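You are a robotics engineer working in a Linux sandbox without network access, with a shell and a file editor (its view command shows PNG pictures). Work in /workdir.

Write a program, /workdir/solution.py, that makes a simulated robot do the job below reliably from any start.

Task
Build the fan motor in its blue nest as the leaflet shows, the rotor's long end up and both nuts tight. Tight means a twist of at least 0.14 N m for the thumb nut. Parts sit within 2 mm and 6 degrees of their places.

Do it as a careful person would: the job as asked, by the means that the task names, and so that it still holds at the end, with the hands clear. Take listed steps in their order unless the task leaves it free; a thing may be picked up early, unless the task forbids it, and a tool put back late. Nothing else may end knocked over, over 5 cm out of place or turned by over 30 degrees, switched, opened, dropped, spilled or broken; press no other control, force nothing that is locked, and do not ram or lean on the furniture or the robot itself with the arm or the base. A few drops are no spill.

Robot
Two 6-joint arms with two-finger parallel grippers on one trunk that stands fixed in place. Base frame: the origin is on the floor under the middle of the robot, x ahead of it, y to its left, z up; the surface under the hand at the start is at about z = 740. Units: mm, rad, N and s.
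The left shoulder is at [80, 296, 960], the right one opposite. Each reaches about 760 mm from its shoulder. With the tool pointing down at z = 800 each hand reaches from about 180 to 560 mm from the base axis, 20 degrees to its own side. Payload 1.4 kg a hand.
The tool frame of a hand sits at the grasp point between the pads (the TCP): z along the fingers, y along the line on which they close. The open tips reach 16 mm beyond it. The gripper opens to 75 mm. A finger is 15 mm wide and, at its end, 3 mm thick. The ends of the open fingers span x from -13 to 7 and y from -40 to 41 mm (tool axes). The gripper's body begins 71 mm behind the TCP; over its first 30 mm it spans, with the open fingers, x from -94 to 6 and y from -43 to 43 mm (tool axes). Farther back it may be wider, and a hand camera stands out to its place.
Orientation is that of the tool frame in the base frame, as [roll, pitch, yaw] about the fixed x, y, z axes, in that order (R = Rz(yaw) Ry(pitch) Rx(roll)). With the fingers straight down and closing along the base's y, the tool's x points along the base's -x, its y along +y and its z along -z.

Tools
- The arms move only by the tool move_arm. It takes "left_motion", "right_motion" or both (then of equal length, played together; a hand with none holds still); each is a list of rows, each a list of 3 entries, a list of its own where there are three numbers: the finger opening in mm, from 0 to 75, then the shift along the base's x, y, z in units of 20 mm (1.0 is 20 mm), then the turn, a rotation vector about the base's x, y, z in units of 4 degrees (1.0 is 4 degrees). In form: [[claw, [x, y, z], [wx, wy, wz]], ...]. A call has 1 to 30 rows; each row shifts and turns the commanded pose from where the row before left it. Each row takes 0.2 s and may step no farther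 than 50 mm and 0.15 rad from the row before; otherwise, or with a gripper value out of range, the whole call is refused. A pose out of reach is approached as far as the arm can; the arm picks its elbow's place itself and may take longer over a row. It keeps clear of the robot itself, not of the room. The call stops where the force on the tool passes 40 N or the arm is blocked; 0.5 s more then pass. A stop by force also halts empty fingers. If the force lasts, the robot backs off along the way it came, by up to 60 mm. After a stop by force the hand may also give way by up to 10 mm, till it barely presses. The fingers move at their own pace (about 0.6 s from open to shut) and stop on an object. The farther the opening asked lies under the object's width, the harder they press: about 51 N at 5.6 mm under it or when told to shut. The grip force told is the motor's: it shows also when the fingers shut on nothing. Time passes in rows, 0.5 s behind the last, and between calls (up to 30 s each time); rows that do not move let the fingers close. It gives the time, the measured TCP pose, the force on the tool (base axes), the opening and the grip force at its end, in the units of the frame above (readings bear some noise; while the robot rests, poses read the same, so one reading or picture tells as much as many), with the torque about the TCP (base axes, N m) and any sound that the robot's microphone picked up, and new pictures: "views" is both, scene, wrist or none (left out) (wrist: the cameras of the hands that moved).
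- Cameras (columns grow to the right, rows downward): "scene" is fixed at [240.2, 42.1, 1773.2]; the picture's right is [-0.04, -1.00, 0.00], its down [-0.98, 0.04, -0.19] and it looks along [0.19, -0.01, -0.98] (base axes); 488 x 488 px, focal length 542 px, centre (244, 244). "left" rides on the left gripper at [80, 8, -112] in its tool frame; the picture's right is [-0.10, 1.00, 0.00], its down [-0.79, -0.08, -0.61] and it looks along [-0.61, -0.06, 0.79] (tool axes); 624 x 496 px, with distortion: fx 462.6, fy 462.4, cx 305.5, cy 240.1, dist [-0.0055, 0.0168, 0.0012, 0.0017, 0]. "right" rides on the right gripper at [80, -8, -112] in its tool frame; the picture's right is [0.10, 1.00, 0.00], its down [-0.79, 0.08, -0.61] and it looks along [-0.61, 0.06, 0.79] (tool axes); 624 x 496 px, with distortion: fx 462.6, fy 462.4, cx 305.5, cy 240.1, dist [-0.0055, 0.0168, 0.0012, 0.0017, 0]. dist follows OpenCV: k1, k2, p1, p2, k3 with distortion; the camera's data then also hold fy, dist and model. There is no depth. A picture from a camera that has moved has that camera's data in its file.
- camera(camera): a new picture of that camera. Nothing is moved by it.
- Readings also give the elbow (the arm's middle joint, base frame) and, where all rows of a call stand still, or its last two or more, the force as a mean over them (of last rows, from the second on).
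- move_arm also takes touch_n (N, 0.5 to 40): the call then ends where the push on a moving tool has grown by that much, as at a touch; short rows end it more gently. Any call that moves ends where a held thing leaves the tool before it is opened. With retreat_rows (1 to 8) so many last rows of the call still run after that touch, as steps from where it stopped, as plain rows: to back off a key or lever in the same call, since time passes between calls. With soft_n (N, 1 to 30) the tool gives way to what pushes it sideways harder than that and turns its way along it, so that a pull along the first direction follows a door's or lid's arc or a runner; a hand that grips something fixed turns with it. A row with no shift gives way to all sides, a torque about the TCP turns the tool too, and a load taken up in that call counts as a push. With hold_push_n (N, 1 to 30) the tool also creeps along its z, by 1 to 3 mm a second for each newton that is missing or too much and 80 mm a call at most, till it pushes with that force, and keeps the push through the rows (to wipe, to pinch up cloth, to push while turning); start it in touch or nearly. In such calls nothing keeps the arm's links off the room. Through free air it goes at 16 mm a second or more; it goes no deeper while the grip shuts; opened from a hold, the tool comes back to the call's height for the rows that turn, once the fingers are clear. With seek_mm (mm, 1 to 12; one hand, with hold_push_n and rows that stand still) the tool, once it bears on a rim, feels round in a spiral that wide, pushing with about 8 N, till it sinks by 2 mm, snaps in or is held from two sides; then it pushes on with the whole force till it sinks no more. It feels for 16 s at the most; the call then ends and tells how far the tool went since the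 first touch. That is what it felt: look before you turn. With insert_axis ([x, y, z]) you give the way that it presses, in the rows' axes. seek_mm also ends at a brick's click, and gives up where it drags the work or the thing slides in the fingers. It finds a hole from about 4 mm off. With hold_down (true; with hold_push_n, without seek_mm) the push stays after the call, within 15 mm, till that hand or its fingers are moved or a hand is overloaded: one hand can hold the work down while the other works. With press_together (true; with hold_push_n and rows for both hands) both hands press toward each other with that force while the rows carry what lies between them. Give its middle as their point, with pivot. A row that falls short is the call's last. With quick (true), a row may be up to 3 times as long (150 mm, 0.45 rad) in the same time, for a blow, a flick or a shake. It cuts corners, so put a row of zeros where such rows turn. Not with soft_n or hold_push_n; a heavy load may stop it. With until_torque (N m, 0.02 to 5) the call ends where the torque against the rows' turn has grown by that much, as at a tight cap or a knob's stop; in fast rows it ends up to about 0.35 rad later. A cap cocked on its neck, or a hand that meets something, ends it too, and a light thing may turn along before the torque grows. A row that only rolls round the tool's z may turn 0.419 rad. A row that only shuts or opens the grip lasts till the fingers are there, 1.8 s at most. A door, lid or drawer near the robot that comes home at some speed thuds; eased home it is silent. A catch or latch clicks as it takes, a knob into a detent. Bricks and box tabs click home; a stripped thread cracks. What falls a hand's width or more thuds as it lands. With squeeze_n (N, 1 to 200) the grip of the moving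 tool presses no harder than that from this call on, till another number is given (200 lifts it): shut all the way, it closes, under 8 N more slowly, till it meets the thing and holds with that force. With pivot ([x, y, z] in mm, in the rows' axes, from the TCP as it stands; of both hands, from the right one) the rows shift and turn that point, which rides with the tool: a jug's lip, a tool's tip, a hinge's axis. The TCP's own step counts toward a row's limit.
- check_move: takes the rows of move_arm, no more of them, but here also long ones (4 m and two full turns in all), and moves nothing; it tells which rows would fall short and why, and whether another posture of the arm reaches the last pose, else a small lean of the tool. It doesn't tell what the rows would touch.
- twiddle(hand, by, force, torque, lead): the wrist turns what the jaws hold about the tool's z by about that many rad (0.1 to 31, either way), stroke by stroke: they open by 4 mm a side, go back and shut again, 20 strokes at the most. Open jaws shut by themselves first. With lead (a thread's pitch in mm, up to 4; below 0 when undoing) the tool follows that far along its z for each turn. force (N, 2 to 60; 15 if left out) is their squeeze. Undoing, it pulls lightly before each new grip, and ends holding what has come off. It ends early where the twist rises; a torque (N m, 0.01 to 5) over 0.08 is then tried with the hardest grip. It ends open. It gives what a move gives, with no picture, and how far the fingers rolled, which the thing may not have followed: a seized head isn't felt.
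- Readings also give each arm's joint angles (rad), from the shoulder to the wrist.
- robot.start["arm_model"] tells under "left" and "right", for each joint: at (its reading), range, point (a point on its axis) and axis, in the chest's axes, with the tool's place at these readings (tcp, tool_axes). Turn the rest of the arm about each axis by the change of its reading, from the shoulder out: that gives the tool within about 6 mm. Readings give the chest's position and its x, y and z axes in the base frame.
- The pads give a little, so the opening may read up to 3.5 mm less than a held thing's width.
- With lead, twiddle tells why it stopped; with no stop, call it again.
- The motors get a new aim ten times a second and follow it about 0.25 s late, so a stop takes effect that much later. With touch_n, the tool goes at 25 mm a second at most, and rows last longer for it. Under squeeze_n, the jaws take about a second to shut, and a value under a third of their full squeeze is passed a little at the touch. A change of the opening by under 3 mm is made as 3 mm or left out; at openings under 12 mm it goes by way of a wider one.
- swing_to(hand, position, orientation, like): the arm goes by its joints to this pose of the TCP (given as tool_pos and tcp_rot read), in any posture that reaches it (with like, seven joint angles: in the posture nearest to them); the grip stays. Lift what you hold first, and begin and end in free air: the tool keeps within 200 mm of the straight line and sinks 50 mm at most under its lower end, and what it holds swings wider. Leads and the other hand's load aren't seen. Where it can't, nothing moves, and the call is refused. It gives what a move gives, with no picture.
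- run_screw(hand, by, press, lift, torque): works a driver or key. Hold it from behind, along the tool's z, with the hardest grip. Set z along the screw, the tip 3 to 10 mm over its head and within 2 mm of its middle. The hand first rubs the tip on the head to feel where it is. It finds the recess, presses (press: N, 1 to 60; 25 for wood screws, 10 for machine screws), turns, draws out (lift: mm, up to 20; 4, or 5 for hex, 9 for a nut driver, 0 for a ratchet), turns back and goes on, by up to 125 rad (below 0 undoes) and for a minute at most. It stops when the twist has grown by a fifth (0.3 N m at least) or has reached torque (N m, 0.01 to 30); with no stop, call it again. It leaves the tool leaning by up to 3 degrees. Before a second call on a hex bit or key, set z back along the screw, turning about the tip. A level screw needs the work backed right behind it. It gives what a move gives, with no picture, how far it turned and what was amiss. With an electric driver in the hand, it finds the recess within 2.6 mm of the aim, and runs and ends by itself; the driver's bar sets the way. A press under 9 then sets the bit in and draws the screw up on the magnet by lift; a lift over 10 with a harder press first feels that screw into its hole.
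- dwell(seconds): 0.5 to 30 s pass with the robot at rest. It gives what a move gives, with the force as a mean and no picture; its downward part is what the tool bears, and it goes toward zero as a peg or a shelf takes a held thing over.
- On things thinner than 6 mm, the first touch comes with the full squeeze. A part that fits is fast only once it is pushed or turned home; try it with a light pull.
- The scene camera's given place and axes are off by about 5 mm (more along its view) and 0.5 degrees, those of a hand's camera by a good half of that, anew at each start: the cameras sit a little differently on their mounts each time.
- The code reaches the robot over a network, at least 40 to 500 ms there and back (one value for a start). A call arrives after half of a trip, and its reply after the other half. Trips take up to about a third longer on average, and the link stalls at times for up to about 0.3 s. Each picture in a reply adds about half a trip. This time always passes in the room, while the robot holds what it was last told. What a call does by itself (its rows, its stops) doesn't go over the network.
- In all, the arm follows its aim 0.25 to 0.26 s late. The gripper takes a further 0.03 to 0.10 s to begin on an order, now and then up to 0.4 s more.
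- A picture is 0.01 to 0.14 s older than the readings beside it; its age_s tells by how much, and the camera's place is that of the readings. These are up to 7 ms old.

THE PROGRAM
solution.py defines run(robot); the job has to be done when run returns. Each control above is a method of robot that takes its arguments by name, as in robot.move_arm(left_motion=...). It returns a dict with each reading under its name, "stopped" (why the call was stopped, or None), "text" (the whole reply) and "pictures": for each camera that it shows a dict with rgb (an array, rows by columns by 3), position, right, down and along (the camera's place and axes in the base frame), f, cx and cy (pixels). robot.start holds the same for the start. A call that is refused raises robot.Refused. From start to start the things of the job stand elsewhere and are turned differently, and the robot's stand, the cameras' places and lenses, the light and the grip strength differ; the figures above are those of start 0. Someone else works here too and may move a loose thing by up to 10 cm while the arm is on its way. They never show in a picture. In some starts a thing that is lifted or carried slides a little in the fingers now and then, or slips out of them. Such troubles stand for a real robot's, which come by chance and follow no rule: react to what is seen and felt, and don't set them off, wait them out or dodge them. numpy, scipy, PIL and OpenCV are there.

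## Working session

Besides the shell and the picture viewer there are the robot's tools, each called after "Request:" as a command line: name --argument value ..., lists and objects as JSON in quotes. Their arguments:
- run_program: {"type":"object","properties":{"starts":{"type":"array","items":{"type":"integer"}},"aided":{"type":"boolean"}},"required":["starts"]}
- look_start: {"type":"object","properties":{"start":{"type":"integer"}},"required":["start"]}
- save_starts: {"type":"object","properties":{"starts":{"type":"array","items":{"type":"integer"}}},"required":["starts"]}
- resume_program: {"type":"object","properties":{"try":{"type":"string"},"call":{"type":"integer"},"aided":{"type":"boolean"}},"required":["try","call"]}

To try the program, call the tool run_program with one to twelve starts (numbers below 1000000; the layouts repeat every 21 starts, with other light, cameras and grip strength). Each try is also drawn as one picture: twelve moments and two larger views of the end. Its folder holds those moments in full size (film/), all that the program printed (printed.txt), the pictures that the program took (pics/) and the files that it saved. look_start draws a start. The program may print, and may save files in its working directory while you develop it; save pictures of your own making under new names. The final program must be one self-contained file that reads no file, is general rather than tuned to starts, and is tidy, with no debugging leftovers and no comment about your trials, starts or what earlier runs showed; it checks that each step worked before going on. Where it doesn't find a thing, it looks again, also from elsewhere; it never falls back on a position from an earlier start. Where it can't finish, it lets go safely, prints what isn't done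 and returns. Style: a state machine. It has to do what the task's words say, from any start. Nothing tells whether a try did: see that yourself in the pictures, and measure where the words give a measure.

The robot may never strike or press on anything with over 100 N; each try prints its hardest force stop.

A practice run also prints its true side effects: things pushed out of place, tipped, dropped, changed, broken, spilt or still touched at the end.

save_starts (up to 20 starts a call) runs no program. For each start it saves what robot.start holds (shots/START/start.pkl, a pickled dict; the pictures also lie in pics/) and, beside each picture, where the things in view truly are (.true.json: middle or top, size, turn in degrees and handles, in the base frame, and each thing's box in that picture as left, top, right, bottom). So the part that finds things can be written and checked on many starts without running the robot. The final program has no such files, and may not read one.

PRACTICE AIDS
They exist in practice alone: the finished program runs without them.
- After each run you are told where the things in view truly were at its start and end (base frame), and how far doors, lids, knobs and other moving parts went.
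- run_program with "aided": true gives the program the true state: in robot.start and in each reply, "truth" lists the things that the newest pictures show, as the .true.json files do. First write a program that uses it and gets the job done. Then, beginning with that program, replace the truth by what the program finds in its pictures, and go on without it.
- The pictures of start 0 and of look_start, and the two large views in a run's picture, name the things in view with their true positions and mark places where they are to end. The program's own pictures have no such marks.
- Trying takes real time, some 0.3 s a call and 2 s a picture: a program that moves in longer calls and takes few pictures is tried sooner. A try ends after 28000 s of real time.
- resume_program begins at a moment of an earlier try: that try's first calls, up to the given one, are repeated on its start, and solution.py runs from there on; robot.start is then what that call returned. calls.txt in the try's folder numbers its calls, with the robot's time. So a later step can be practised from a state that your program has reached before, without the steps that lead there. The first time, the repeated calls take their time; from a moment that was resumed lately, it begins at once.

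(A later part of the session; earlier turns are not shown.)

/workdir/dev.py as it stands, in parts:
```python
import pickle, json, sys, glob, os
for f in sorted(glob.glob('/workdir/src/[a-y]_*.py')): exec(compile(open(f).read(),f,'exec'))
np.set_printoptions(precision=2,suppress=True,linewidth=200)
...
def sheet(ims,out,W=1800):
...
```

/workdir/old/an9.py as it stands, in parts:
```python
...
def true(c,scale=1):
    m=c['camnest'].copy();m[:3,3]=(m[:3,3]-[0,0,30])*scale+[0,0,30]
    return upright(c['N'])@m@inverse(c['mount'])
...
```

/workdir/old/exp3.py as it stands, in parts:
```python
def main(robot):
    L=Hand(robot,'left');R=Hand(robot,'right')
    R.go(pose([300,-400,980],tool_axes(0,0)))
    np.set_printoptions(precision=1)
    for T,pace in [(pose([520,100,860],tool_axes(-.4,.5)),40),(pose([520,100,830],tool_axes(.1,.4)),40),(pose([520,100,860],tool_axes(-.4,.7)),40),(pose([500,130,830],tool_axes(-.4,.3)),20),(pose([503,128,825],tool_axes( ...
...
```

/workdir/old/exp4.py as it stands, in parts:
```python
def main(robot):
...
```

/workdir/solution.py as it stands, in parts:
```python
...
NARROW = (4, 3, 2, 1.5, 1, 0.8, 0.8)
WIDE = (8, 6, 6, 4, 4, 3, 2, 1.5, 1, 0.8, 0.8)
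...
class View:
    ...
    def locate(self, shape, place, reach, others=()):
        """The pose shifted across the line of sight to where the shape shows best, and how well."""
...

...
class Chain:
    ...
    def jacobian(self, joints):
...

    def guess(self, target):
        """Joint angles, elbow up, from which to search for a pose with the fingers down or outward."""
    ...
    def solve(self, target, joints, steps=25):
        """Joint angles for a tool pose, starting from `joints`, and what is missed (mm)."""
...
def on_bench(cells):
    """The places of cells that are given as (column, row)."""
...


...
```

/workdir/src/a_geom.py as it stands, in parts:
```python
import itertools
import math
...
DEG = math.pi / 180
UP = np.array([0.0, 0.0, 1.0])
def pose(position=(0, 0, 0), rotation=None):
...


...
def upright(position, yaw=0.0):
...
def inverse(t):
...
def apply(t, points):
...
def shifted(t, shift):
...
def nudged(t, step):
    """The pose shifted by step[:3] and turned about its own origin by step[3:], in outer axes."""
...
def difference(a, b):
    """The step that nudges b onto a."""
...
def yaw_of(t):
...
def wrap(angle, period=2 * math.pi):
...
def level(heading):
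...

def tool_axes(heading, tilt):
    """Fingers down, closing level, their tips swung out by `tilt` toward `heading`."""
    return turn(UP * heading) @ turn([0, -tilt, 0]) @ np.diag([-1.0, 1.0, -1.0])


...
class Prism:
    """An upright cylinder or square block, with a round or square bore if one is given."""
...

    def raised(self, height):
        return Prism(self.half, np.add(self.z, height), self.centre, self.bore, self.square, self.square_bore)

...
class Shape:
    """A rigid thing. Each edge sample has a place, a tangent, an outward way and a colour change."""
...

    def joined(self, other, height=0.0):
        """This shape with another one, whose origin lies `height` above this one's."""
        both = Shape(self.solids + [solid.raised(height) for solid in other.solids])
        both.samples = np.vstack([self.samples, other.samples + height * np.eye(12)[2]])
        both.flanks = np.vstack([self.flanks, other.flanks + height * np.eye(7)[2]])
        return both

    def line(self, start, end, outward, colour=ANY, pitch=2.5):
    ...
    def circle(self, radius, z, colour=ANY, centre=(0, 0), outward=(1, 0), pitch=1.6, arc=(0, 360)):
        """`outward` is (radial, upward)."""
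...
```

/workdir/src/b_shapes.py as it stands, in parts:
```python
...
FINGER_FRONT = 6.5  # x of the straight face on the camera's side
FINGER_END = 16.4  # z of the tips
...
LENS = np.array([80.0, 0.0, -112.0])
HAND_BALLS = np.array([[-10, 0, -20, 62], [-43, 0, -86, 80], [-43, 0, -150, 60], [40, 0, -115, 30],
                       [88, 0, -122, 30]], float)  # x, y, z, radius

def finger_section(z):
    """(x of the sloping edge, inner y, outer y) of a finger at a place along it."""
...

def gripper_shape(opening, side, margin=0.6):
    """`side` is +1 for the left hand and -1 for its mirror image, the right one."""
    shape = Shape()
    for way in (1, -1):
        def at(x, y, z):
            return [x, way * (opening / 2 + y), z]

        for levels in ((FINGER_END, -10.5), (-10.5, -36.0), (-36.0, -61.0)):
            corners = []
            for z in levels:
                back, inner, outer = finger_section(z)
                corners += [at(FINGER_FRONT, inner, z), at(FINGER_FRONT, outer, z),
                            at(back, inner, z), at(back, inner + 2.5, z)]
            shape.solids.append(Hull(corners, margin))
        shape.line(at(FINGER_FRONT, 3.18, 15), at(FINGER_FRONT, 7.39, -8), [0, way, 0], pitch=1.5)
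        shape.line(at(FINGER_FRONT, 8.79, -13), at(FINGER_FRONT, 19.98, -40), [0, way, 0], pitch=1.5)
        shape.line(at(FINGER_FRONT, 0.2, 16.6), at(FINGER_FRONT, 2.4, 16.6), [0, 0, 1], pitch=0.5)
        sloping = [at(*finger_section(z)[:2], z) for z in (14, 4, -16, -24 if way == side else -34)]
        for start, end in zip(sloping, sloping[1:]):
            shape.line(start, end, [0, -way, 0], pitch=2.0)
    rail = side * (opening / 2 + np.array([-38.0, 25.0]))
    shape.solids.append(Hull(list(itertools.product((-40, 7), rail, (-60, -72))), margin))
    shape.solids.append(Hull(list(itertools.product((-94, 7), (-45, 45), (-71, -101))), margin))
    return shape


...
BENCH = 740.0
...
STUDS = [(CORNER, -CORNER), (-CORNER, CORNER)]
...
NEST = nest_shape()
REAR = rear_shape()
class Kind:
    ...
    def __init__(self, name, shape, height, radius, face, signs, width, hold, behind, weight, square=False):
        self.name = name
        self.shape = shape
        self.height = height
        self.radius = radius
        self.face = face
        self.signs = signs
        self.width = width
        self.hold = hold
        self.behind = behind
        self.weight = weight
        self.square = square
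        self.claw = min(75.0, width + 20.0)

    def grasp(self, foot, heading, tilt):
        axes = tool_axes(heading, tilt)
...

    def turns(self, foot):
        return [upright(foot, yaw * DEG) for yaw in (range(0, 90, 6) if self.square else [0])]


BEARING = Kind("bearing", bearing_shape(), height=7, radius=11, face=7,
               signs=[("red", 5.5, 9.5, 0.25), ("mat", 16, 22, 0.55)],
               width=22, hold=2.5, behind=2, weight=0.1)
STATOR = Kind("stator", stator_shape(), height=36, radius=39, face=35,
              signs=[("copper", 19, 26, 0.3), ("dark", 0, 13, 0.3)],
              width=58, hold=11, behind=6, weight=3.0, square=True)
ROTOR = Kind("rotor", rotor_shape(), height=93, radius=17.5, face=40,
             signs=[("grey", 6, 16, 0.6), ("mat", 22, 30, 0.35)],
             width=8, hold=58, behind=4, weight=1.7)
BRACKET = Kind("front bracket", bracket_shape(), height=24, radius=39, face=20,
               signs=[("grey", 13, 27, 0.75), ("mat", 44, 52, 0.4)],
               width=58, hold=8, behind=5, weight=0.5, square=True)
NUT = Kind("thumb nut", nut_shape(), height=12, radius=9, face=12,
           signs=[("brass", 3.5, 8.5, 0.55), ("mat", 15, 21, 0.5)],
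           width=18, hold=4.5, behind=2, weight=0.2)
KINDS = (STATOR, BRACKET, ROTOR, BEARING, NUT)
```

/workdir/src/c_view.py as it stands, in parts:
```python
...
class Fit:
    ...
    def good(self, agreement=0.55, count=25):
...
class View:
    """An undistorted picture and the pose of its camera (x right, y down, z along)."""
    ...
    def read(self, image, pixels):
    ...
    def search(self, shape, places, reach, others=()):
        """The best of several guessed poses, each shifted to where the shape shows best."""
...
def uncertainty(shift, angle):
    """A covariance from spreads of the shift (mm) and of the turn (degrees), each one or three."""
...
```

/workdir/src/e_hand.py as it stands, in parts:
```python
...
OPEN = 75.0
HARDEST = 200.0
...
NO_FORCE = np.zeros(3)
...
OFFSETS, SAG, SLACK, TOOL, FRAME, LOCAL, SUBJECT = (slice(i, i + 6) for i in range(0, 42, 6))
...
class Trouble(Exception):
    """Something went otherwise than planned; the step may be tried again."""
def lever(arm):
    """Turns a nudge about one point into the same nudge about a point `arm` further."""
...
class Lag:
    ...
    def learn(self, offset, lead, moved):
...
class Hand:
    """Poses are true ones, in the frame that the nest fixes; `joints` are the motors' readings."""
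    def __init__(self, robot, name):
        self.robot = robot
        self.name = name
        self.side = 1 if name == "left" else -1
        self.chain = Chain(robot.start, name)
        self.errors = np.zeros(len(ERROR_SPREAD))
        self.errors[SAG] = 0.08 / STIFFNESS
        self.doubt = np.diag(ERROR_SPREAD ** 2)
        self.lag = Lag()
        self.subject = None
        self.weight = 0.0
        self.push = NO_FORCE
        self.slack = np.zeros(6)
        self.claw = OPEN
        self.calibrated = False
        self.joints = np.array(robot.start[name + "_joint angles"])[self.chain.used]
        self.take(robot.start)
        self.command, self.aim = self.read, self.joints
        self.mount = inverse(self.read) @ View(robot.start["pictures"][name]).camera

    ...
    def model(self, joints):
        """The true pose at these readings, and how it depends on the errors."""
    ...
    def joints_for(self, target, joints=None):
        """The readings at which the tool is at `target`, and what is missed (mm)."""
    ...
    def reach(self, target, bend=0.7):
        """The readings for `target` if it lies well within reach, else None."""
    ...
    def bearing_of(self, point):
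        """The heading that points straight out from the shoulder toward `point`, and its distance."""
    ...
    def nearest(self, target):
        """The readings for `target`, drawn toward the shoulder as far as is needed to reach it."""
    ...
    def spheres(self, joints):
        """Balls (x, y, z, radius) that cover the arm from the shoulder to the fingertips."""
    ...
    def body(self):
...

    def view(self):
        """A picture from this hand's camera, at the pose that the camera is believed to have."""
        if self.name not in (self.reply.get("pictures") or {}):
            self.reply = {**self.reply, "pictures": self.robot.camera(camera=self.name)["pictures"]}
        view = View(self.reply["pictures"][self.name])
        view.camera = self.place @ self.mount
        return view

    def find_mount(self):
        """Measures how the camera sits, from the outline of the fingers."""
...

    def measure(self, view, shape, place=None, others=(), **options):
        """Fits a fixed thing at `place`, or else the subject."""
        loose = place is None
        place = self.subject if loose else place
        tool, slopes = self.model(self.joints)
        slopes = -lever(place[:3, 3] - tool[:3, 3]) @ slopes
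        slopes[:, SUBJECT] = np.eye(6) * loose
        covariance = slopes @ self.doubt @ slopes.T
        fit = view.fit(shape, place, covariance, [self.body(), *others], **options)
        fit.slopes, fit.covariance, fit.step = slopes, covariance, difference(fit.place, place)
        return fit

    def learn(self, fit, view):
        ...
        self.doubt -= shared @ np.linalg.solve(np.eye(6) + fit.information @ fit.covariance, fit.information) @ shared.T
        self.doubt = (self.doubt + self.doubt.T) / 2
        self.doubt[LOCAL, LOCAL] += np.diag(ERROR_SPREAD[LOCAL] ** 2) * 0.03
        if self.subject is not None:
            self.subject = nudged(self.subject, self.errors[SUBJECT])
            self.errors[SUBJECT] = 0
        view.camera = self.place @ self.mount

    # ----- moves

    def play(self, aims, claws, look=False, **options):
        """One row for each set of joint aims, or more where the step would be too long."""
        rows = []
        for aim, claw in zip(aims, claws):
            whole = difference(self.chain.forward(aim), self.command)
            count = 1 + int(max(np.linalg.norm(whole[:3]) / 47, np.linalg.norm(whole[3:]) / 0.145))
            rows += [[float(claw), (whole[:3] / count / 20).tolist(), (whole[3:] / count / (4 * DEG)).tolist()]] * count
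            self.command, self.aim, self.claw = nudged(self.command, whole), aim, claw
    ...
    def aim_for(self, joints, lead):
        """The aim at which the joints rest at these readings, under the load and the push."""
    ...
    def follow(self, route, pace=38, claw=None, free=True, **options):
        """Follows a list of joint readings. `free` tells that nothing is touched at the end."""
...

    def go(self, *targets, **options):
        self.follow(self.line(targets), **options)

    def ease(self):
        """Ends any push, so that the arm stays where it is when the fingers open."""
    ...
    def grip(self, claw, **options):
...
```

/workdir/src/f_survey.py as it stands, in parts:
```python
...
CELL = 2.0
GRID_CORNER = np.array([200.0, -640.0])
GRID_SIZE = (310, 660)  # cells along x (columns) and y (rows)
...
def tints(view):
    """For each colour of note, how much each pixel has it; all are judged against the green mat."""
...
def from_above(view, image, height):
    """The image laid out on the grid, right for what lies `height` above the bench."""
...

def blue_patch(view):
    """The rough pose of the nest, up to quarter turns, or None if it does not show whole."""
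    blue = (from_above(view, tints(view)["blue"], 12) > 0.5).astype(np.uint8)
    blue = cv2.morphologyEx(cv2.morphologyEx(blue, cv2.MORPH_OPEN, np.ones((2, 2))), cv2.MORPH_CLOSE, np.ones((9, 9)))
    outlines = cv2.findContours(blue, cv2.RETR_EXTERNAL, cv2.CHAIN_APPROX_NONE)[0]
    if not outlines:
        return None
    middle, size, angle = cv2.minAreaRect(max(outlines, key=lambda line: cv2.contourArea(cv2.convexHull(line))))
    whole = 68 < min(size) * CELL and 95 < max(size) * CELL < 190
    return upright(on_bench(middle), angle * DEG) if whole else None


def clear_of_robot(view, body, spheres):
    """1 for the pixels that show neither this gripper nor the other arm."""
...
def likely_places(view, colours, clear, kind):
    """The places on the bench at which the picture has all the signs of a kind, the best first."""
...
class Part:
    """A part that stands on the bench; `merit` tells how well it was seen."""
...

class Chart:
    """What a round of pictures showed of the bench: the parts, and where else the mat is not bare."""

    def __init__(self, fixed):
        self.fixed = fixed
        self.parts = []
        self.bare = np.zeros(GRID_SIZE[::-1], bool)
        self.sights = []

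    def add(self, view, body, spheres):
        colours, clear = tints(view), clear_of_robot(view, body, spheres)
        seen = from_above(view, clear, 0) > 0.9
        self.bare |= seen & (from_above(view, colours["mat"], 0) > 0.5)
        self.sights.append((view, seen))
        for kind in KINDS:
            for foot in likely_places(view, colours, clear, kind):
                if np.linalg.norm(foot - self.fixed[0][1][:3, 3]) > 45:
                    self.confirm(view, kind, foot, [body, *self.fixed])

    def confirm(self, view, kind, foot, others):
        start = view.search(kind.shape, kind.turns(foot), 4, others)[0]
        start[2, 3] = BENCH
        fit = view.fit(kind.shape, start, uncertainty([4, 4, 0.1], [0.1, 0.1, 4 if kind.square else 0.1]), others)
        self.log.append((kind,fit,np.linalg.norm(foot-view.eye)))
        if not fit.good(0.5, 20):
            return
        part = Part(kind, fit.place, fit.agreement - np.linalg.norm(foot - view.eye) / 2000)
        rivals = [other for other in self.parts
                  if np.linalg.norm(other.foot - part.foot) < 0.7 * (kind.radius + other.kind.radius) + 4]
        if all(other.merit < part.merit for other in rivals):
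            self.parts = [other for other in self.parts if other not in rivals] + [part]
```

```bash
cd /workdir && python - <<'E'
p='src/b_shapes.py';s=open(p).read()
s=s.replace('''signs=[("grey", 6, 16, 0.6), ("mat", 22, 30, 0.35)]''','''signs=[("grey", 6, 16, 0.6), ("dark", 17, 26, 0.03), ("mat", 22, 30, 0.3)]''')
s=s.replace('''signs=[("grey", 13, 27, 0.75), ("mat", 44, 52, 0.4)]''','''signs=[("grey", 13, 27, 0.75), ("dark", 0, 5, 0.15), ("mat", 44, 52, 0.35)]''')
s=s.replace('''KINDS = (STATOR, BRACKET, ROTOR, BEARING, NUT)
''','''KINDS = (STATOR, BRACKET, ROTOR, BEARING, NUT)


class Step:
    """One step of the leaflet. Heights are those of the part's foot over the nest's.

    The part has to be in line at each of its `gates`, drops by itself to `rest` and ends at `seat`.
    Fingertips `span` apart can press on its `face`.
    """

    def __init__(self, name, kind, gates, seat, span, rest=None, centre=(0.0, 0.0)):
        self.name = name
        self.kind = kind
        self.gates = gates
        self.seat = seat
        self.span = span
        self.rest = seat if rest is None else rest
        self.centre = centre


STEPS = (Step("lower bearing", BEARING, [17.6], seat=14.0, span=12, rest=16.9),
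         Step("stator", STATOR, [70.5], seat=22.0, span=42),
         Step("rotor", ROTOR, [37.6, 30.0, 21.0], seat=10.0, span=18),
         Step("upper bearing", BEARING, [102.5], seat=58.7, span=12),
         Step("front bracket", BRACKET, [87.0, 78.5, 53.0], seat=50.2, span=30),
         Step("first nut", NUT, [78.3], seat=70.0, span=10, rest=74.6, centre=STUDS[0]),
         Step("second nut", NUT, [78.3], seat=70.0, span=10, rest=74.6, centre=STUDS[1]))
''')
s=s.replace('''def gripper_shape(''','''def gripper_points(opening):
    """Points on the fingers and on the lower side of the gripper and its camera."""
    points = []
    for z in np.arange(FINGER_END, -61, -4.0):
        back, inner, outer = finger_section(z)
        for share in np.linspace(0, 1, 2 + int((FINGER_FRONT - back) / 7)):
            x = FINGER_FRONT + share * (back - FINGER_FRONT)
            for y in np.linspace(inner, outer + share * (inner + 2.5 - outer), 2 if share else 2 + int(outer / 6)):
                points += [(x, opening / 2 + y, z), (x, -opening / 2 - y, z)]
    points += itertools.product(np.linspace(-40, 7, 4), np.linspace(-1, 1, 13) * (opening / 2 + 25), [-60])
    points += itertools.product(np.linspace(-94, 7, 9), np.linspace(-45, 45, 9), [-71])
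    points += itertools.product((15, 30, 45, 60), (-12, 0, 12), [-100])
    points += itertools.product((72, 88, 104), (-24, -12, 0, 12, 24), (-106, -122, -138))
    return np.array(points, float)


def gripper_shape(''')
open(p,'w').write(s)
p='src/a_geom.py';s=open(p).read()
s=s.replace('''    def raised(self, height):
        return Prism(self.half, np.add(self.z, height), self.centre, self.bore, self.square, self.square_bore)''','''    def moved(self, shift):
        return Prism(self.half, np.add(self.z, shift[2]), self.centre + shift[:2], self.bore, self.square,
                     self.square_bore)''')
s=s.replace('''    def joined(self, other, height=0.0):
        """This shape with another one, whose origin lies `height` above this one's."""
        both = Shape(self.solids + [solid.raised(height) for solid in other.solids])
        both.samples = np.vstack([self.samples, other.samples + height * np.eye(12)[2]])
        both.flanks = np.vstack([self.flanks, other.flanks + height * np.eye(7)[2]])
        return both
''','''    def joined(self, other, shift=(0, 0, 0)):
        """This shape with another one, whose origin lies at `shift`."""
        both = Shape(self.solids + [solid.moved(shift) for solid in other.solids])
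        both.samples = np.vstack([self.samples, other.samples + np.r_[shift, np.zeros(9)]])
        both.flanks = np.vstack([self.flanks, other.flanks + np.r_[shift, np.zeros(4)]])
        return both

    def distance(self, points):
        return min(solid.distance(points).min() for solid in self.solids)
''')
open(p,'w').write(s)
p='src/f_survey.py';s=open(p).read()
i=s.index('class Chart:')
s=s[:i]+'''class Chart:
    """What a round of pictures showed of the bench: the parts, and where else the mat is not bare."""

    CLUTTER_HEIGHT = 28.0

    def __init__(self, nest, fixed):
        self.nest = nest
        self.fixed = fixed
        self.parts = []
        self.sights = []
        self.bare = np.zeros(GRID_SIZE[::-1], bool)
        self.room = np.full(GRID_SIZE[::-1], 1000.0)

    def of_kind(self, kind):
        return [part for part in self.parts if part.kind is kind]

    def add(self, view, body, spheres):
        colours, clear = tints(view), clear_of_robot(view, body, spheres)
        seen = from_above(view, clear, 0) > 0.9
        self.bare |= seen & (from_above(view, colours["mat"], 0) > 0.5)
        self.sights.append((view.eye, seen))
        for kind in KINDS:
            for foot in likely_places(view, colours, clear, kind):
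                taken = [part.foot for part in self.parts if part.kind is not kind and part.kind.square]
                if all(np.linalg.norm(foot - other) > 40 for other in [self.nest, *taken]):
                    self.confirm(view, kind, foot, [body, *self.fixed])
        self.map_clutter()

    def confirm(self, view, kind, foot, others):
        start = view.search(kind.shape, kind.turns(foot), 4, others)[0]
        start[2, 3] = BENCH
        fit = view.fit(kind.shape, start, uncertainty([4, 4, 0.1], [0.1, 0.1, 4 if kind.square else 0.1]), others)
        if not fit.good(0.68, 50):
            return
        part = Part(kind, fit.place, fit.agreement - np.linalg.norm(foot - view.eye) / 1000)
        rivals = [other for other in self.parts
                  if np.linalg.norm(other.foot - part.foot) < 0.7 * (kind.radius + other.kind.radius) + 4]
        if all(other.merit < part.merit for other in rivals):
            self.parts = [other for other in self.parts if other not in rivals] + [part]

    def map_clutter(self):
        """Finds what covers the mat without being a known thing, and each cell's distance from it."""
        posts = [(self.nest, 72, 18), (self.nest, 42, 103),
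                 *((part.foot, part.kind.radius, part.kind.height) for part in self.parts)]
        ring = np.array([level(angle) for angle in np.arange(0, 2 * math.pi, 0.4)])
        clutter = np.zeros_like(self.bare)
        for eye, seen in self.sights:
            shown = seen.astype(np.uint8)
            for foot, radius, height in posts:
                rim = foot + (radius + 7) * ring
                cast = eye + (rim + height * UP - eye) * (eye[2] - BENCH) / (eye[2] - BENCH - height)
                cv2.fillConvexPoly(shown, cv2.convexHull(cells_of(np.vstack([rim, cast]))), 0)
            clutter |= shown > 0
        clutter = cv2.morphologyEx((clutter & ~self.bare).astype(np.uint8), cv2.MORPH_OPEN, np.ones((4, 4)))
        self.room = cv2.distanceTransform(1 - clutter, cv2.DIST_L2, 3) * CELL

    def clearance(self, points, but=None):
        """How far the points keep from everything on the bench outside the nest."""
        columns, rows = np.clip(cells_of(points), 0, np.array(GRID_SIZE) - 1).T
        heights = points[:, 2] - BENCH
        gap = np.maximum(self.room[rows, columns], heights - self.CLUTTER_HEIGHT).min()
        for part in self.parts:
            if part is not but:
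                gap = min(gap, part.kind.bounds.distance(points - part.foot))
        return gap
'''
s=s.replace('''def blue_patch(''','''def cells_of(points):
    return np.rint((points[:, :2] - GRID_CORNER) / CELL).astype(np.int32)


def blue_patch(''')
open(p,'w').write(s)
p='src/b_shapes.py';s=open(p).read()
s=s.replace('''        self.claw = min(75.0, width + 20.0)
''','''        self.claw = min(75.0, width + 20.0)
        self.bounds = Shape([Prism(radius, (0, face + 1)), Prism(width / 2, (0, height))])
''')
open(p,'w').write(s)
E
cat > t2.py <<'E'
from dev import *
import time
ims=[]
for f in sorted(glob.glob('runs/030*/scan.pkl')):
    N,shots,T=pickle.load(open(f,'rb'));ch=Chart(N[:3,3],[(NEST.joined(REAR),N)]);t0=time.time()
    for name,p,cam,op,place,sph,tr in shots[:4 if '4' in f[-12:] else 7]:
        v=View(p);v.camera=cam;ch.add(v,(gripper_shape(op,1 if name=='left' else -1),place),sph)
    print(f,round(time.time()-t0,1),[p.kind.name[:3] for p in ch.parts])
    im=np.zeros((*ch.bare.shape,3),np.uint8);im[ch.bare]=(60,120,60);im[ch.room==0]=(0,0,255)
    for p in ch.parts: cv2.circle(im,tuple(map(int,cells_of(p.foot[None])[0])),int(p.kind.radius/2),(0,255,255),1)
    ims.append(np.ascontiguousarray(im.transpose(1,0,2)[::-1,::-1][:,50:-30]))
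sheet(ims,'tmp/a.png',1800);print(len(gripper_points(30)))
E
python t2.py
```

```text
runs/030_start43/scan.pkl 1.9 ['bea', 'sta', 'rot', 'bea', 'thu', 'fro']
runs/030_start46/scan.pkl 1.7 ['sta', 'rot', 'bea', 'bea', 'thu', 'thu']
runs/030_start47/scan.pkl 1.6 ['rot', 'thu', 'sta', 'bea', 'bea', 'thu']
runs/030_start48/scan.pkl 1.9 ['sta', 'thu', 'thu', 'fro', 'rot', 'bea', 'bea']
runs/030_start50/scan.pkl 3.5 ['sta', 'bea', 'thu', 'rot', 'fro', 'thu', 'bea']
runs/030_start51/scan.pkl 3.4 ['bea', 'sta', 'rot', 'bea', 'thu', 'fro', 'thu']
runs/030_start52/scan.pkl 3.6 ['sta', 'bea', 'fro', 'rot', 'thu', 'thu', 'bea']
runs/030_start55/scan.pkl 3.6 ['sta', 'bea', 'bea', 'thu', 'fro', 'thu', 'rot']
924
```

View /workdir/tmp/a.png

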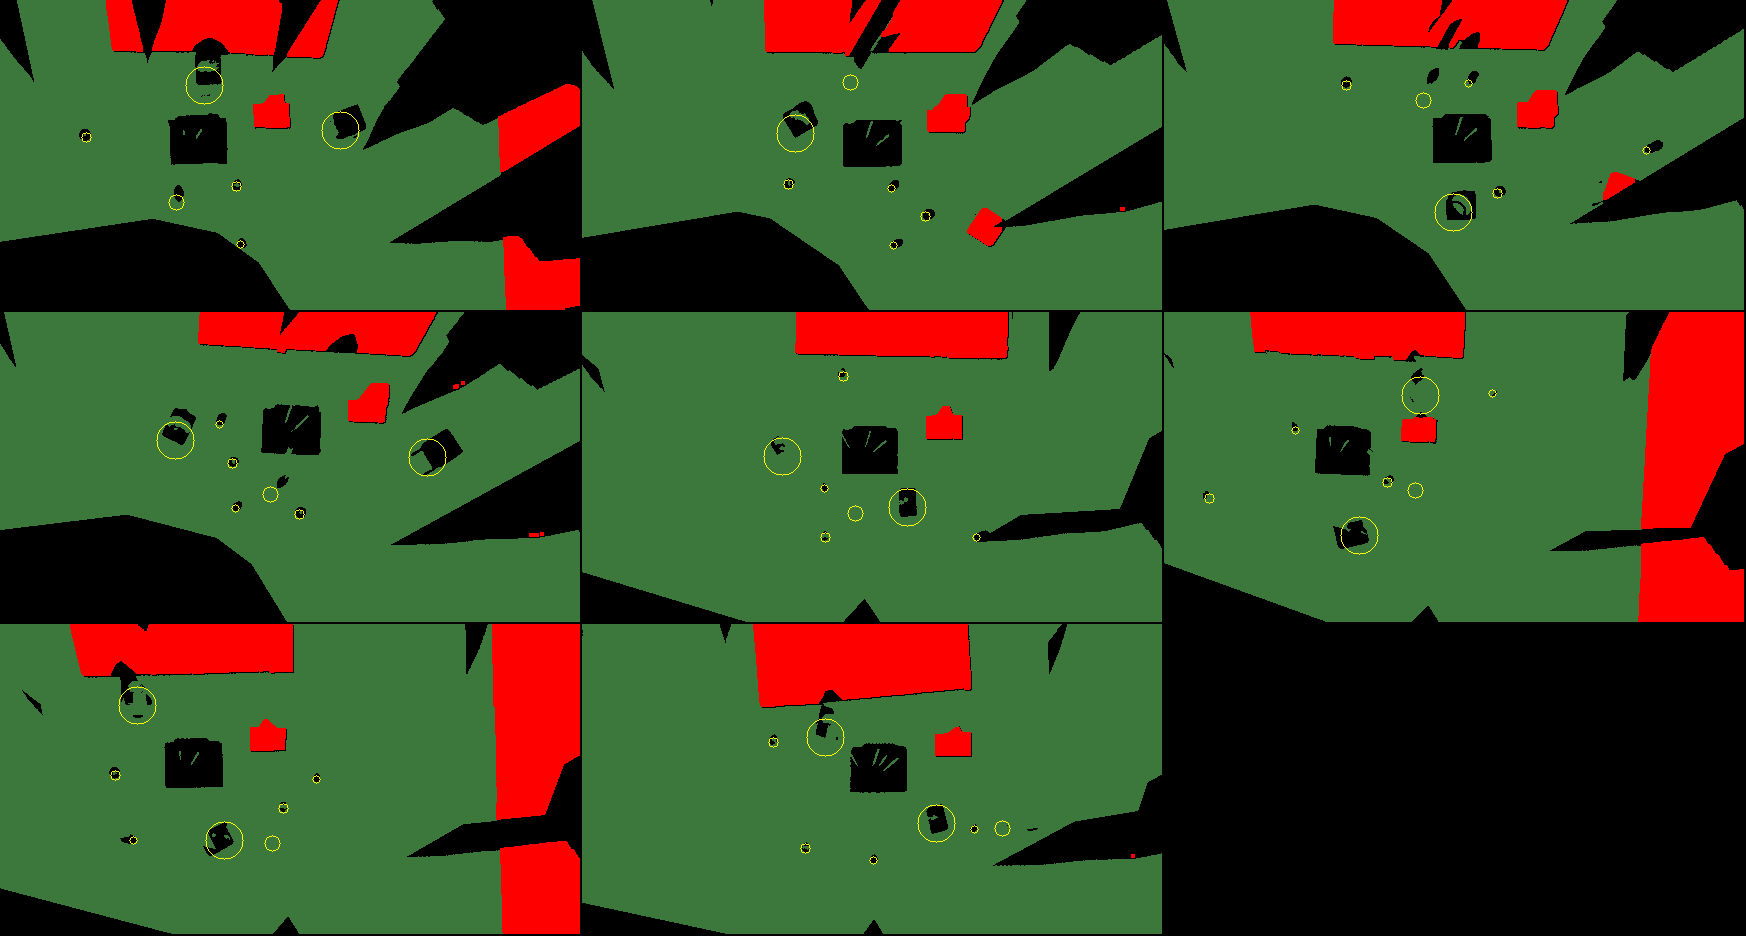

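```bash
cd /workdir && wc -l src/*.py && grep -n "press\|push" old/exp3.py old/exp4.py | head -30
```

```text
  242 src/a_geom.py
  252 src/b_shapes.py
  149 src/c_view.py
   59 src/d_arm.py
  295 src/e_hand.py
  181 src/f_survey.py
 1178 total
```

```bash
cd /workdir && grep -ln "push_aim" old/*.py; cat old/exp4.py | head -50; ls runs/01[2-6]*/; for r in 013 014 015; do echo == $r; awk '/def main/{f=1} f' runs/${r}_start0/solution.py | head -40; tail -30 runs/${r}_start0/printed.txt | cut -c1-200; done 2>/dev/null | head -190
```

```text
old/devrun.py
def main(robot):
    L=Hand(robot,'left');R=Hand(robot,'right')
    print(L.find_mount(),R.find_mount())
    tr=robot.start['truth']
    N=upright([*truth(robot.start,'rear motor bracket')[0]['centre'][:2],740]);S=nest_shape()
    R.go(pose([300,-400,980],tool_axes(0,0)))
    calibrate(R,N,S)
    R.go(shifted(R.place,UP*60),pose([300,-400,980],tool_axes(0,0)))
    calibrate(L,N,S)
    keep(robot,'cal',(L,R,tr,N))
    name='ball bearing'
    held=pick(L,truth(robot.start,name)[1],tilt=25*DEG)
    hd,tl=reach_tilt(L,N[:3,3])
    yaw=yaw_of(L.place@held)+hd-math.atan2(L.place[1,2],L.place[0,2])
    goal=upright(N[:3,3]+UP*14,yaw)
    L.go(shifted(L.place,UP*60),shifted(goal,UP*85)@inverse(held),look=True)
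    see_nest(L,N,[(SH[name],L.place@held)]);held=in_hand(L,name,held)
    L.go(shifted(goal,UP*25)@inverse(held),pace=20,look=True)
    see_nest(L,N,[(SH[name],L.place@held)]);held=in_hand(L,name,held)
    L.go(shifted(goal,UP*9)@inverse(held),pace=10,look=True)
    held=in_hand(L,name,held)
    trim(L,held,goal,N,name)
    keep(robot,'b1',(L,R,tr,N,held,goal))
runs/012_start0/:
calls.pkl
calls.txt
film
film.png
pics
printed.txt
solution.py
steps.pkl

runs/013_start0/:
calls.pkl
calls.txt
film
film.png
pics
printed.txt
solution.py

runs/014_start0/:
calls.pkl
calls.txt
film
film.png
pics
printed.txt
solution.py
state_b1r.pkl

runs/015_start0/:
calls.pkl
calls.txt
film
film.png
pics
printed.txt
solution.py
state_b1p.pkl

runs/016_start0/:
calls.pkl
calls.txt
film
film.png
pics
printed.txt
solution.py
state_st.pkl
== 013
def main(robot):
    L,R,tr,N,held,goal=resume(robot,'009_start0','b1');name='ball bearing'
    attend_stack(L,N,N)
    L.go(shifted(L.place,UP*25));goal=turned_to(L,held,goal,-45*DEG)
    for off in [(2,0),(0,0),(-1.5,1.5),(0,-2)]:
        L.go(shifted(goal,UP*20)@inverse(held),pace=15,look=True);held=observe(L,N,name,held)
        L.go(shifted(goal,[*off,6])@inverse(held),pace=8,look=True);held=observe(L,N,name,held)
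        print(off,'from',difference(L.place@held,goal)*D6,L.last)
        t0=L.reply['time_s'];st=L.play([L.aim]*3,look=True,hold_push_n=8,seek_mm=4,insert_axis=[0,0,-1])
        print(st,[l for l in L.reply['text'].split('\n') if not l.startswith(('left_','right_','chest'))])
        held=observe(L,N,name,held)
        print('  to',difference(L.place@held,goal)*D6,L.last,L.reply['left_ft_force'],'stack',difference(L.subject,N)*D6,'e',(L.joints-L.aim)*1e3)
        L.command=L.read;L.aim=L.joints
(2, 0) from [-0.15  0.24  5.17  0.07  0.15 -0.27] (0.95, 0.89, 0.97)
None ['time_s: 84.3', "left joints allow a turn about the tool's z of: [1.745, -2.443]", 'the left tool went since the first touch: [0.3, 0.0, -0.8]']
  to [ 0.3  -0.39 -0.55 -3.8  -3.84 -0.46] (0.32, 0.5, 0.89) [-1.0, -0.3, 10.8] stack [-0.23 -0.33 -0.07  0.03 -0.03  0.12] e [  -7.71  -70.92  149.95 -184.    -28.1     4.12]
(0, 0) from [ 0.91 -0.34  3.21 -0.67 -0.68 -0.3 ] (0.96, 0.9, 0.9)
None ['time_s: 104.8', "left joints allow a turn about the tool's z of: [1.745, -2.443]", 'the left tool went since the first touch: [0.2, 0.2, -0.2]']
  to [ 1.47 -0.48  2.61 -1.12 -1.31 -0.49] (1.0, 0.89, 0.86) [0.8, -1.4, 11.5] stack [ 0.43  0.27 -0.08  0.01 -0.16  0.04] e [-14.8    0.59  42.13 -42.62 -15.97 -21.7 ]
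(-1.5, 1.5) from [-0.25  0.93  3.29 -0.22 -0.59  0.25] (0.97, 0.92, 0.83)
None ['time_s: 125.4', "left joints allow a turn about the tool's z of: [1.745, -2.443]", 'the left tool went since the first touch: [0.4, -0.2, -0.1]']
  to [ 0.47  0.21  2.68 -1.6  -1.82 -1.16] (0.98, 0.87, 0.86) [2.5, -1.7, 12.5] stack [-0.26  0.36 -0.21  0.   -0.2   0.02] e [-12.71  -3.23  73.96 -82.49  -8.04 -18.51]
(0, -2) from [ 0.26  0.45  3.46 -0.43 -0.42  0.44] (0.96, 0.89, 0.87)
None ['time_s: 146.3', "left joints allow a turn about the tool's z of: [1.745, -2.443]", 'the left tool went since the first touch: [0.0, 0.2, -0.1]']
  to [ 0.55  0.14  2.7  -1.42 -0.88  0.14] (0.88, 0.86, 0.88) [-1.7, -2.9, 11.7] stack [-0.28  0.42 -0.16  0.08 -0.15 -0.04] e [-19.32  18.22  63.54 -67.95 -22.48 -14.81]
== 014
def main(robot):
    L,R,tr,N,held,goal=resume(robot,'009_start0','b1');name='ball bearing'
    attend_stack(L,N,N)
    L.go(shifted(L.place,UP*25));goal=turned_to(L,held,goal,-45*DEG)
    L.go(shifted(goal,UP*20)@inverse(held),pace=15,look=True);held=observe(L,N,name,held)
    L.go(shifted(goal,[0,0,7])@inverse(held),pace=8,look=True);held=observe(L,N,name,held)
    print('from',difference(L.place@held,goal)*D6,L.last)
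    L.free=False;q=L.joints.copy()
    for F in (1,2,4):
        J=lever_of(L,(L.place@held)[:3,3]);qg=L.joints_for(shifted(goal,UP*2)@inverse(held))[0]
        aim=qg-L.droop+J[2]*-F*1e-3/STIFFNESS+FRICTION*np.sign(qg-q)
        L.play(L.rows_through([aim],3),look=True);held=observe(L,N,name,held)
        print(F,'to',difference(L.place@held,goal)*D6,L.last,L.reply['left_ft_force'],'stack',difference(L.subject,N)*D6,'corner',apply(L.place,[6.5,0,16.4])[2]-740)
    p=L.place@held
    L.play([L.joints-L.droop]*2)
    L.grip(28,look=True);observe(L,N,None,None)
    ft=loose_fit(L,name,p,uncertainty(2,2),[(REAR,L.subject)]);print('released',ft.agreement,difference(ft.place,goal)*D6,'corner',apply(L.place,[6.5,0,16.4])[2]-740)
    L.go(shifted(L.place,UP*15),pace=10,look=True);observe(L,N,None,None)
    ft=loose_fit(L,name,ft.place,uncertainty(2,2),[(REAR,L.subject)]);print('raised',ft.agreement,difference(ft.place,goal)*D6)
    keep(robot,'b1r',(L,R,tr,N,goal))
from [-1.56  0.92  5.75 -0.06  0.19 -0.3 ] (0.96, 0.9, 0.97)
1 to [ 0.81  0.05  3.3  -0.02  0.12 -0.06] (0.96, 0.89, 0.91) [-5.8, 2.4, 2.1] stack [ 0.37 -0.36 -0.15  0.01 -0.08  0.23] corner 19.736549869918576
2 to [ 0.85 -0.16  3.21  0.08  0.08  0.11] (0.96, 0.91, 0.89) [-1.2, 1.7, 4.0] stack [ 0.43 -0.53 -0.2  -0.02 -0.08  0.19] corner 19.63572282284963
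4 to [ 0.98 -0.24  2.87  0.02  0.08  0.29] (0.96, 0.89, 0.93) [-1.8, 1.5, 5.6] stack [ 0.45 -0.39 -0.26 -0.07 -0.09  0.15] corner 19.281549434118006
released 0.9130434782608695 [ 1.45 -0.55  2.72 -0.31  0.29  0.29] corner 19.63962567319686
raised 0.9565217391304348 [ 1.1  -0.35  2.95 -0.14  0.33  0.29]
KEPT b1r call 9
== 015
def main(robot):
    L,R,tr,N,goal=resume(robot,'014_start0','b1r');name='ball bearing'
    b=shifted(goal,[1.1,-.35,3]);Rt=tool_axes(-45*DEG,22*DEG)
    T=pose(b[:3,3]+UP*7-Rt@[6.5,0,16.4],Rt);L.free=True
    L.go(shifted(T,UP*4),claw=12,pace=8,look=True);observe(L,N,None,None);print(difference(L.place,T)*D6,L.opening)
    L.go(shifted(T,UP*2),pace=8,look=True);observe(L,N,None,None);print(difference(L.place,T)*D6,L.opening)
    L.free=False
    for F in (2,5,10,15,20,26):
        J=lever_of(L,apply(L.place,[6.5,0,16.4]));qg=L.joints_for(T)[0] if F==2 else qg
        aim=qg-L.droop+J[2]*-F*1e-3/STIFFNESS
        st=L.play(L.rows_through([aim],6),look=True);pred=L.place;L.doubt[LOCAL,LOCAL]+=uncertainty(2,.5)
        observe(L,N,None,None)
        ft=loose_fit(L,name,b,uncertainty(2,2),[(REAR,L.subject)]);b=ft.place
        print(F,st,extra(L.reply),'bearing',round(ft.agreement,2),difference(b,goal)*D6,L.last,L.reply['left_ft_force'],'tool',difference(L.place,T)*D6,'flex',difference(L.place,pred)*D6,'dq',(L.joints-qg)*1e3)
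    L.play(L.rows_through([qg-L.droop],10))
    L.go(shifted(T,UP*15),pace=10,look=True);observe(L,N,None,None)
    ft=loose_fit(L,name,ft.place,uncertainty(2,2),[(REAR,L.subject)]);print('raised',ft.agreement,difference(ft.place,goal)*D6)
    keep(robot,'b1p',(L,R,tr,N,goal))
[ 1.22 -0.32  5.42 -0.43 -0.33  0.09] 12.4
[ 1.18  0.04  3.92 -0.11 -0.3   0.05] 12.4
2 None [] bearing 0.93 [0.65 0.21 3.27 0.29 0.09 0.  ] (0.96, 0.87, 0) [0.9, -0.5, 2.7] tool [-1.16  1.07  1.42  0.21  0.3   0.08] flex [-0.2  -0.11  0.12 -0.03  0.04 -0.01] dq [-0.65 -2.49 -2.03 10.4
5 None [] bearing 0.9 [ 0.37  0.43  3.09  0.29 -0.26 -0.  ] (0.95, 0.86, 0) [4.2, -1.3, 5.9] tool [-1.22  0.99  0.82  0.17  0.23  0.05] flex [-0.1   0.03  0.57  0.01 -0.04 -0.02] dq [-1.23 -0.82  1.04
10 None [] bearing 0.76 [-0.59  1.09  3.14 -1.52 -0.14 -0.01] (0.97, 0.86, 0) [0.2, -0.3, 9.4] tool [-1.71  1.26  0.14  0.26  0.3   0.06] flex [ 0.74 -0.36  1.58 -0.05 -0.19 -0.01] dq [-0.82  2.19  3.
15 None [] bearing 0.91 [-1.21  0.77  1.   -0.11 -0.35 -0.  ] (0.66, 0.8, 0) [-0.2, 0.1, 12.5] tool [-2.67  1.07 -1.74  0.33 -0.25  0.04] flex [ 0.25 -0.5   1.71 -0.06 -0.84  0.  ] dq [-0.21  8.4   6.
20 None [] bearing 0.89 [-1.98  0.7   0.66  0.38 -0.44 -0.  ] (0.59, 0.82, 0) [0.8, 0.0, 17.3] tool [-3.31  0.87 -2.18  0.34  0.34 -0.02] flex [ 0.4  -0.11  1.78 -0.17  0.15 -0.  ] dq [ 0.86 15.66 -0.
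26 None [] bearing 0.25 [-2.02  1.07  0.52  0.99 -0.42 -0.  ] (0.31, 0.42, 0) [0.8, -1.1, 22.3] tool [-5.38  1.76 -5.31  0.54  0.83 -0.02] flex [0. 0. 0. 0. 0. 0.] dq [-0.08 20.28  3.37 10.68  0.78  1
raised 0.1834862385321101 [-1.34  0.45  0.97  1.21  0.03  0.  ]
KEPT b1p call 10
```

```bash
cd /workdir && python - <<'E'
p='src/b_shapes.py';s=open(p).read()
s=s.replace('''    points += itertools.product((72, 88, 104), (-24, -12, 0, 12, 24), (-106, -122, -138))
''','''    points += [(88 + 19 * math.cos(angle), y, -122 + 19 * math.sin(angle))
               for angle in np.arange(-1, 3.5, 0.6) for y in (-24, -12, 0, 12, 24)]
''')
s=s.replace('''[88, 0, -122, 30]], float)''','''[88, 0, -122, 36]], float)''').replace('[40, 0, -115, 30]','[40, 0, -115, 36]')
s=s.replace('''    def turns(self, foot):
        return [upright(foot, yaw * DEG) for yaw in (range(0, 90, 6) if self.square else [0])]
''','''    def turns(self, foot):
        return [upright(foot, yaw * DEG) for yaw in (range(0, 90, 6) if self.square else [0])]

    def underside(self):
        return np.array([[0, 0, 0], *(self.radius * level(angle) for angle in np.arange(0, 6, 0.5))])
''')
open(p,'w').write(s)
p='src/a_geom.py';s=open(p).read()
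s=s.replace('''def tool_axes(''','''def heading_of(tool):
    return math.atan2(-tool[0, 1], tool[1, 1])


def tool_axes(''')
open(p,'w').write(s)
p='src/e_hand.py';s=open(p).read()
s=s.replace('''        self.subject = None
        self.weight = 0.0
''','''        self.subject = None
        self.load = None
        self.weight = 0.0
''')
s=s.replace('''        self.calibrated = False
''','')
s=s.replace('''    def measure(self''','''    def loosen(self, home, covariance, kept):
        """Allows for the subject having been pushed about within its play round `home`."""
        self.subject = nudged(home, kept * difference(self.subject, home))
        self.doubt[SUBJECT] *= kept
        self.doubt[:, SUBJECT] *= kept
        self.doubt[SUBJECT, SUBJECT] += covariance * (1 - kept ** 2)

    def measure(self''')
s=s.replace('''    # ----- moves
''','''    def track(self, view, shape, place=None, others=(), agreement=0.7):
        """Learns from a thing in the picture, searching more widely if it is not where expected."""
        fit = self.measure(view, shape, place, others)
        if fit.count > 40 and fit.agreement < agreement:
            self.doubt[LOCAL, LOCAL] += uncertainty(2.5, 0.6)
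            start = view.locate(shape, self.subject if place is None else place, 36, [self.body(), *others])[0]
            fits = [self.measure(view, shape, place, others, **options)
                    for options in ({}, {"start": start, "spreads": WIDE})]
            fit = max(fits, key=lambda found: found.agreement)
        if fit.good(count=40):
            self.learn(fit, view)
        trace(f"[{fit.agreement:.2f}/{fit.count}]", end="")  #D
        return fit.good(count=40)

    # ----- moves
''')
s=s.replace('''    def go(self''','''    def fine(self, target, point):
        """Readings for a pose close by. A small turn of the shoulder is left to the wrist, which is finer."""
        joints = self.line([target])[-1]
        spare = joints[0] - self.joints[0]
        if abs(spare) < 0.005:
            slopes = np.diag([1, 1, 1, 25, 25, 100]) @ lever(point - self.place[:3, 3]) @ self.chain.jacobian(joints)
            joints += np.r_[-spare, np.linalg.lstsq(slopes[:, 1:], slopes[:, 0] * spare, rcond=None)[0]]
        return joints

    def go(self''')
s=s.replace('''    def view(self):
        """A picture from this hand's camera, at the pose that the camera is believed to have."""
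        if self.name not in (self.reply.get("pictures") or {}):
            self.reply = {**self.reply, "pictures": self.robot.camera(camera=self.name)["pictures"]}
        view = View(self.reply["pictures"][self.name])
''','''    def view(self):
        """A picture from this hand's camera, at the pose that the camera is believed to have."""
        if self.name not in (self.reply.get("pictures") or {}):
            self.reply = {**self.reply, "pictures": self.robot.camera(camera=self.name)["pictures"]}
        view = View(self.reply["pictures"][self.name])
''')
s+='''
    def lookout(self, heading, radius):
        """The readings at which the camera looks over the bench from high up."""
        target = pose(self.chain.points[0] * [1, 1, 0] + radius * level(heading) + (BENCH + 235) * UP,
                      tool_axes(heading, 5 * DEG))
        return self.chain.solve(target, self.chain.guess(target))[0]

    def sight(self, point, heading, tilt, distance):
        """A pose at which the camera sees `point` beside the fingertips."""
        axes = tool_axes(heading, tilt)
        return pose(point - axes @ (LENS + distance * np.array([-0.41, 0, 0.91])), axes)


class Load:
    """A part between the fingers; its poses are in the tool frame."""

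    SNUG = uncertainty([0.5, 0.25, 0.5], [0.3, 0.7, 0.3])
    LOOSE = uncertainty([4.0, 0.6, 4.0], [0.5, 6.0, 0.5])

    def __init__(self, hand, kind, place):
        self.hand = hand
        self.kind = kind
        self.held = self.anchor = inverse(hand.place) @ place
        self.agreement = None

    @property
    def place(self):
        return self.hand.place @ self.held

    def is_there(self):
        return -4.5 < self.hand.opening - self.kind.width < 3

    def check(self, view, others=()):
        """Measures how the part sits in the fingers, since it may have slid."""
        if not self.is_there():
            raise Trouble(f"the {self.kind.name} is not in the fingers")
        tool, others = self.hand.place, [self.hand.body(), *others]
        axes = np.kron(np.eye(2), tool[:3, :3])
        anchor = tool @ self.anchor
        fit = view.fit(self.kind.shape, anchor, axes @ self.SNUG @ axes.T, others, start=self.place)
        moved = np.linalg.norm(difference(fit.place, anchor) * [1, 1, 1, 40, 40, 40]) > 1.2
        if self.agreement is None or moved or fit.agreement < self.agreement - 0.12:
            leaning = [nudged(self.place, np.r_[0, 0, 0, tool[:3, 1] * lean * DEG]) for lean in (-14, -7, 0, 7, 14)]
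            starts = [fit.place, view.search(self.kind.shape, leaning, 40, others)[0]]
            loose = max((view.fit(self.kind.shape, anchor, axes @ self.LOOSE @ axes.T, others, start, spreads)
                         for start, spreads in zip(starts, (NARROW, WIDE))), key=lambda found: found.agreement)
            if moved or loose.agreement > fit.agreement + 0.05:
                fit = loose
                trace(" slid", difference(inverse(tool) @ fit.place, self.anchor) * D6, end="")  #D
            if not fit.good():
                raise Trouble(f"the {self.kind.name} does not sit well in the fingers")
            self.anchor, self.agreement = inverse(tool) @ fit.place, fit.agreement
        trace(f"[h{fit.agreement:.2f}]", end="")  #D
        self.held = inverse(tool) @ fit.place
'''
open(p,'w').write(s)
E
cat > src/g_site.py <<'E'


# ---------------------------------------------------------------------------------------------
# The workplace: what stands where, and which grasps and ways are free
# ---------------------------------------------------------------------------------------------

TILTS = np.arange(14, 51, 4) * DEG
MAT_REACH = 540.0  # the mat is taken to be free this far to either side of the nest
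OVER_ALL = 115.0  # higher than any part
STACK_PLAY = uncertainty([1.0, 1.0, 0.2], [0.25, 0.25, 1.5])  # of the motor in its nest
NUT_CLAW = 30.0
RELAY_COST = 16.0


class Plan:
    """How a part is to be moved: the hand's tilt, its headings, and a spot if it goes to the bench."""

    def __init__(self, cost, hand, part, tilt, take, give, spot=None):
        self.cost = cost
        self.hand = hand
        self.part = part
        self.tilt = tilt
        self.take = take
        self.give = give
        self.spot = spot


def tilt_cost(tilt):
    return 0.5 * abs(tilt / DEG - 18) + 1.5 * max(0.0, tilt / DEG - 34)


def release_claw(kind):
    return min(OPEN, kind.width + (16 if kind.square or kind is ROTOR else 8))


class Site:
    """The nest, the stack that is built in it, and the chart of the bench round it."""

    def __init__(self, hands, nest):
        self.hands = hands
        self.nest = self.home = self.stack = nest
        self.built = REAR
        self.chart = None

    def bodies(self):
        return [(NEST, self.nest), (self.built, self.stack)]

    def other(self, hand):
        return self.hands[hand is self.hands[0]]

    def seat(self, step, height):
        return self.stack @ pose([*step.centre, height])

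    def hover(self, step):
        """The height from which a part comes straight down."""
        return max(solid.z[1] for solid in self.built.solids) + 16

    # ----- looking

    def attend(self, hand):
        hand.attend(self.stack, STACK_PLAY)

    def observe(self, hand, cover=(), kept=0.94):
        """Corrects the hand's pose, that of the stack and that of the load from one picture."""
        view = hand.view()
        if hand.load:
            hand.load.check(view, self.bodies())
            cover = [*cover, (hand.load.kind.shape, hand.load.place)]
        hand.loosen(self.home, STACK_PLAY, kept)
        hand.track(view, NEST, self.nest, [*cover, (self.built, hand.subject)], 0.78)
        if not hand.track(view, self.built, None, [*cover, (NEST, self.nest)], 0.62):
            raise Trouble("the motor does not show as expected")
        self.stack = hand.subject
        return view

    # ----- room

    def clearance(self, points, but=None):
        gap = self.chart.clearance(points, but) - 4 if self.chart else np.inf
        near = points[np.linalg.norm(points - self.nest[:3, 3] - 50 * UP, axis=1) < 120]
        if len(near):
            gap = min(gap, *(shape.distance(apply(inverse(place), near)) for shape, place in self.bodies()))
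        return gap

    def reaches(self, hand, target, bend=0.7):
        """Whether the arm gets there, over the mat and away from the other arm."""
        joints = hand.reach(target, bend)
        if joints is None:
            return False
        own, other = hand.spheres(joints), self.other(hand).spheres(self.other(hand).joints)
        apart = np.linalg.norm(own[:, None, :3] - other[:, :3], axis=2) - own[:, 3:] - other[:, 3]
        return apart.min() > 0 and np.abs(own[-len(HAND_BALLS):, 1] - self.nest[1, 3]).max() < MAT_REACH

    def route(self, hand, target):
        """Readings for a way up, across and down to `target`, no higher than is needed."""
        points, end = gripper_points(hand.opening)[::3], hand.nearest(target)
        if hand.load:
            points = np.vstack([points, apply(hand.load.held, hand.load.kind.underside())])
        for height in (40, 65, 90, 125, 150, 180):
            ends = [hand.nearest(shifted(place, UP * max(0, BENCH + height - apply(place, points)[:, 2].min())))
                    for place in (hand.place, target)]
            swept = np.vstack([apply(hand.model(joints)[0], points) for joints in np.linspace(*ends, 24)])
            lowest = swept[:, 2].min() - BENCH
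            if lowest > OVER_ALL or hand.load and lowest > 25 and self.clearance(swept) > 13:
                break
        return [*ends, end]

    # ----- plans

    def best_heading(self, hand, kind, place, tilt, claw, rise, but=None):
        """The cheapest free heading at which to hold a part that is at `place`, as (cost, heading)."""
        foot = place[:3, 3]
        bearing, points, best = hand.bearing_of(foot)[0], gripper_points(claw), (np.inf, None)
        if hand.reach(kind.grasp(foot, bearing, tilt)) is None:
            return best
        if kind.square:
            swings = wrap(yaw_of(place) - bearing, 90 * DEG) + np.array([-90, 0, 90]) * DEG
        else:
            swings = np.arange(-60, 61, 7.5) * DEG
        for swing in sorted(swings, key=abs):
            cost, grasp = 0.15 * abs(swing) / DEG, kind.grasp(foot, bearing + swing, tilt)
            if cost >= best[0] or abs(swing) > 66 * DEG:
                break
            gap = self.clearance(apply(grasp, points), but)
            cost += 4 * max(0.0, 4.5 - gap)
            if (gap > 1 and cost < best[0] and self.reaches(hand, grasp)
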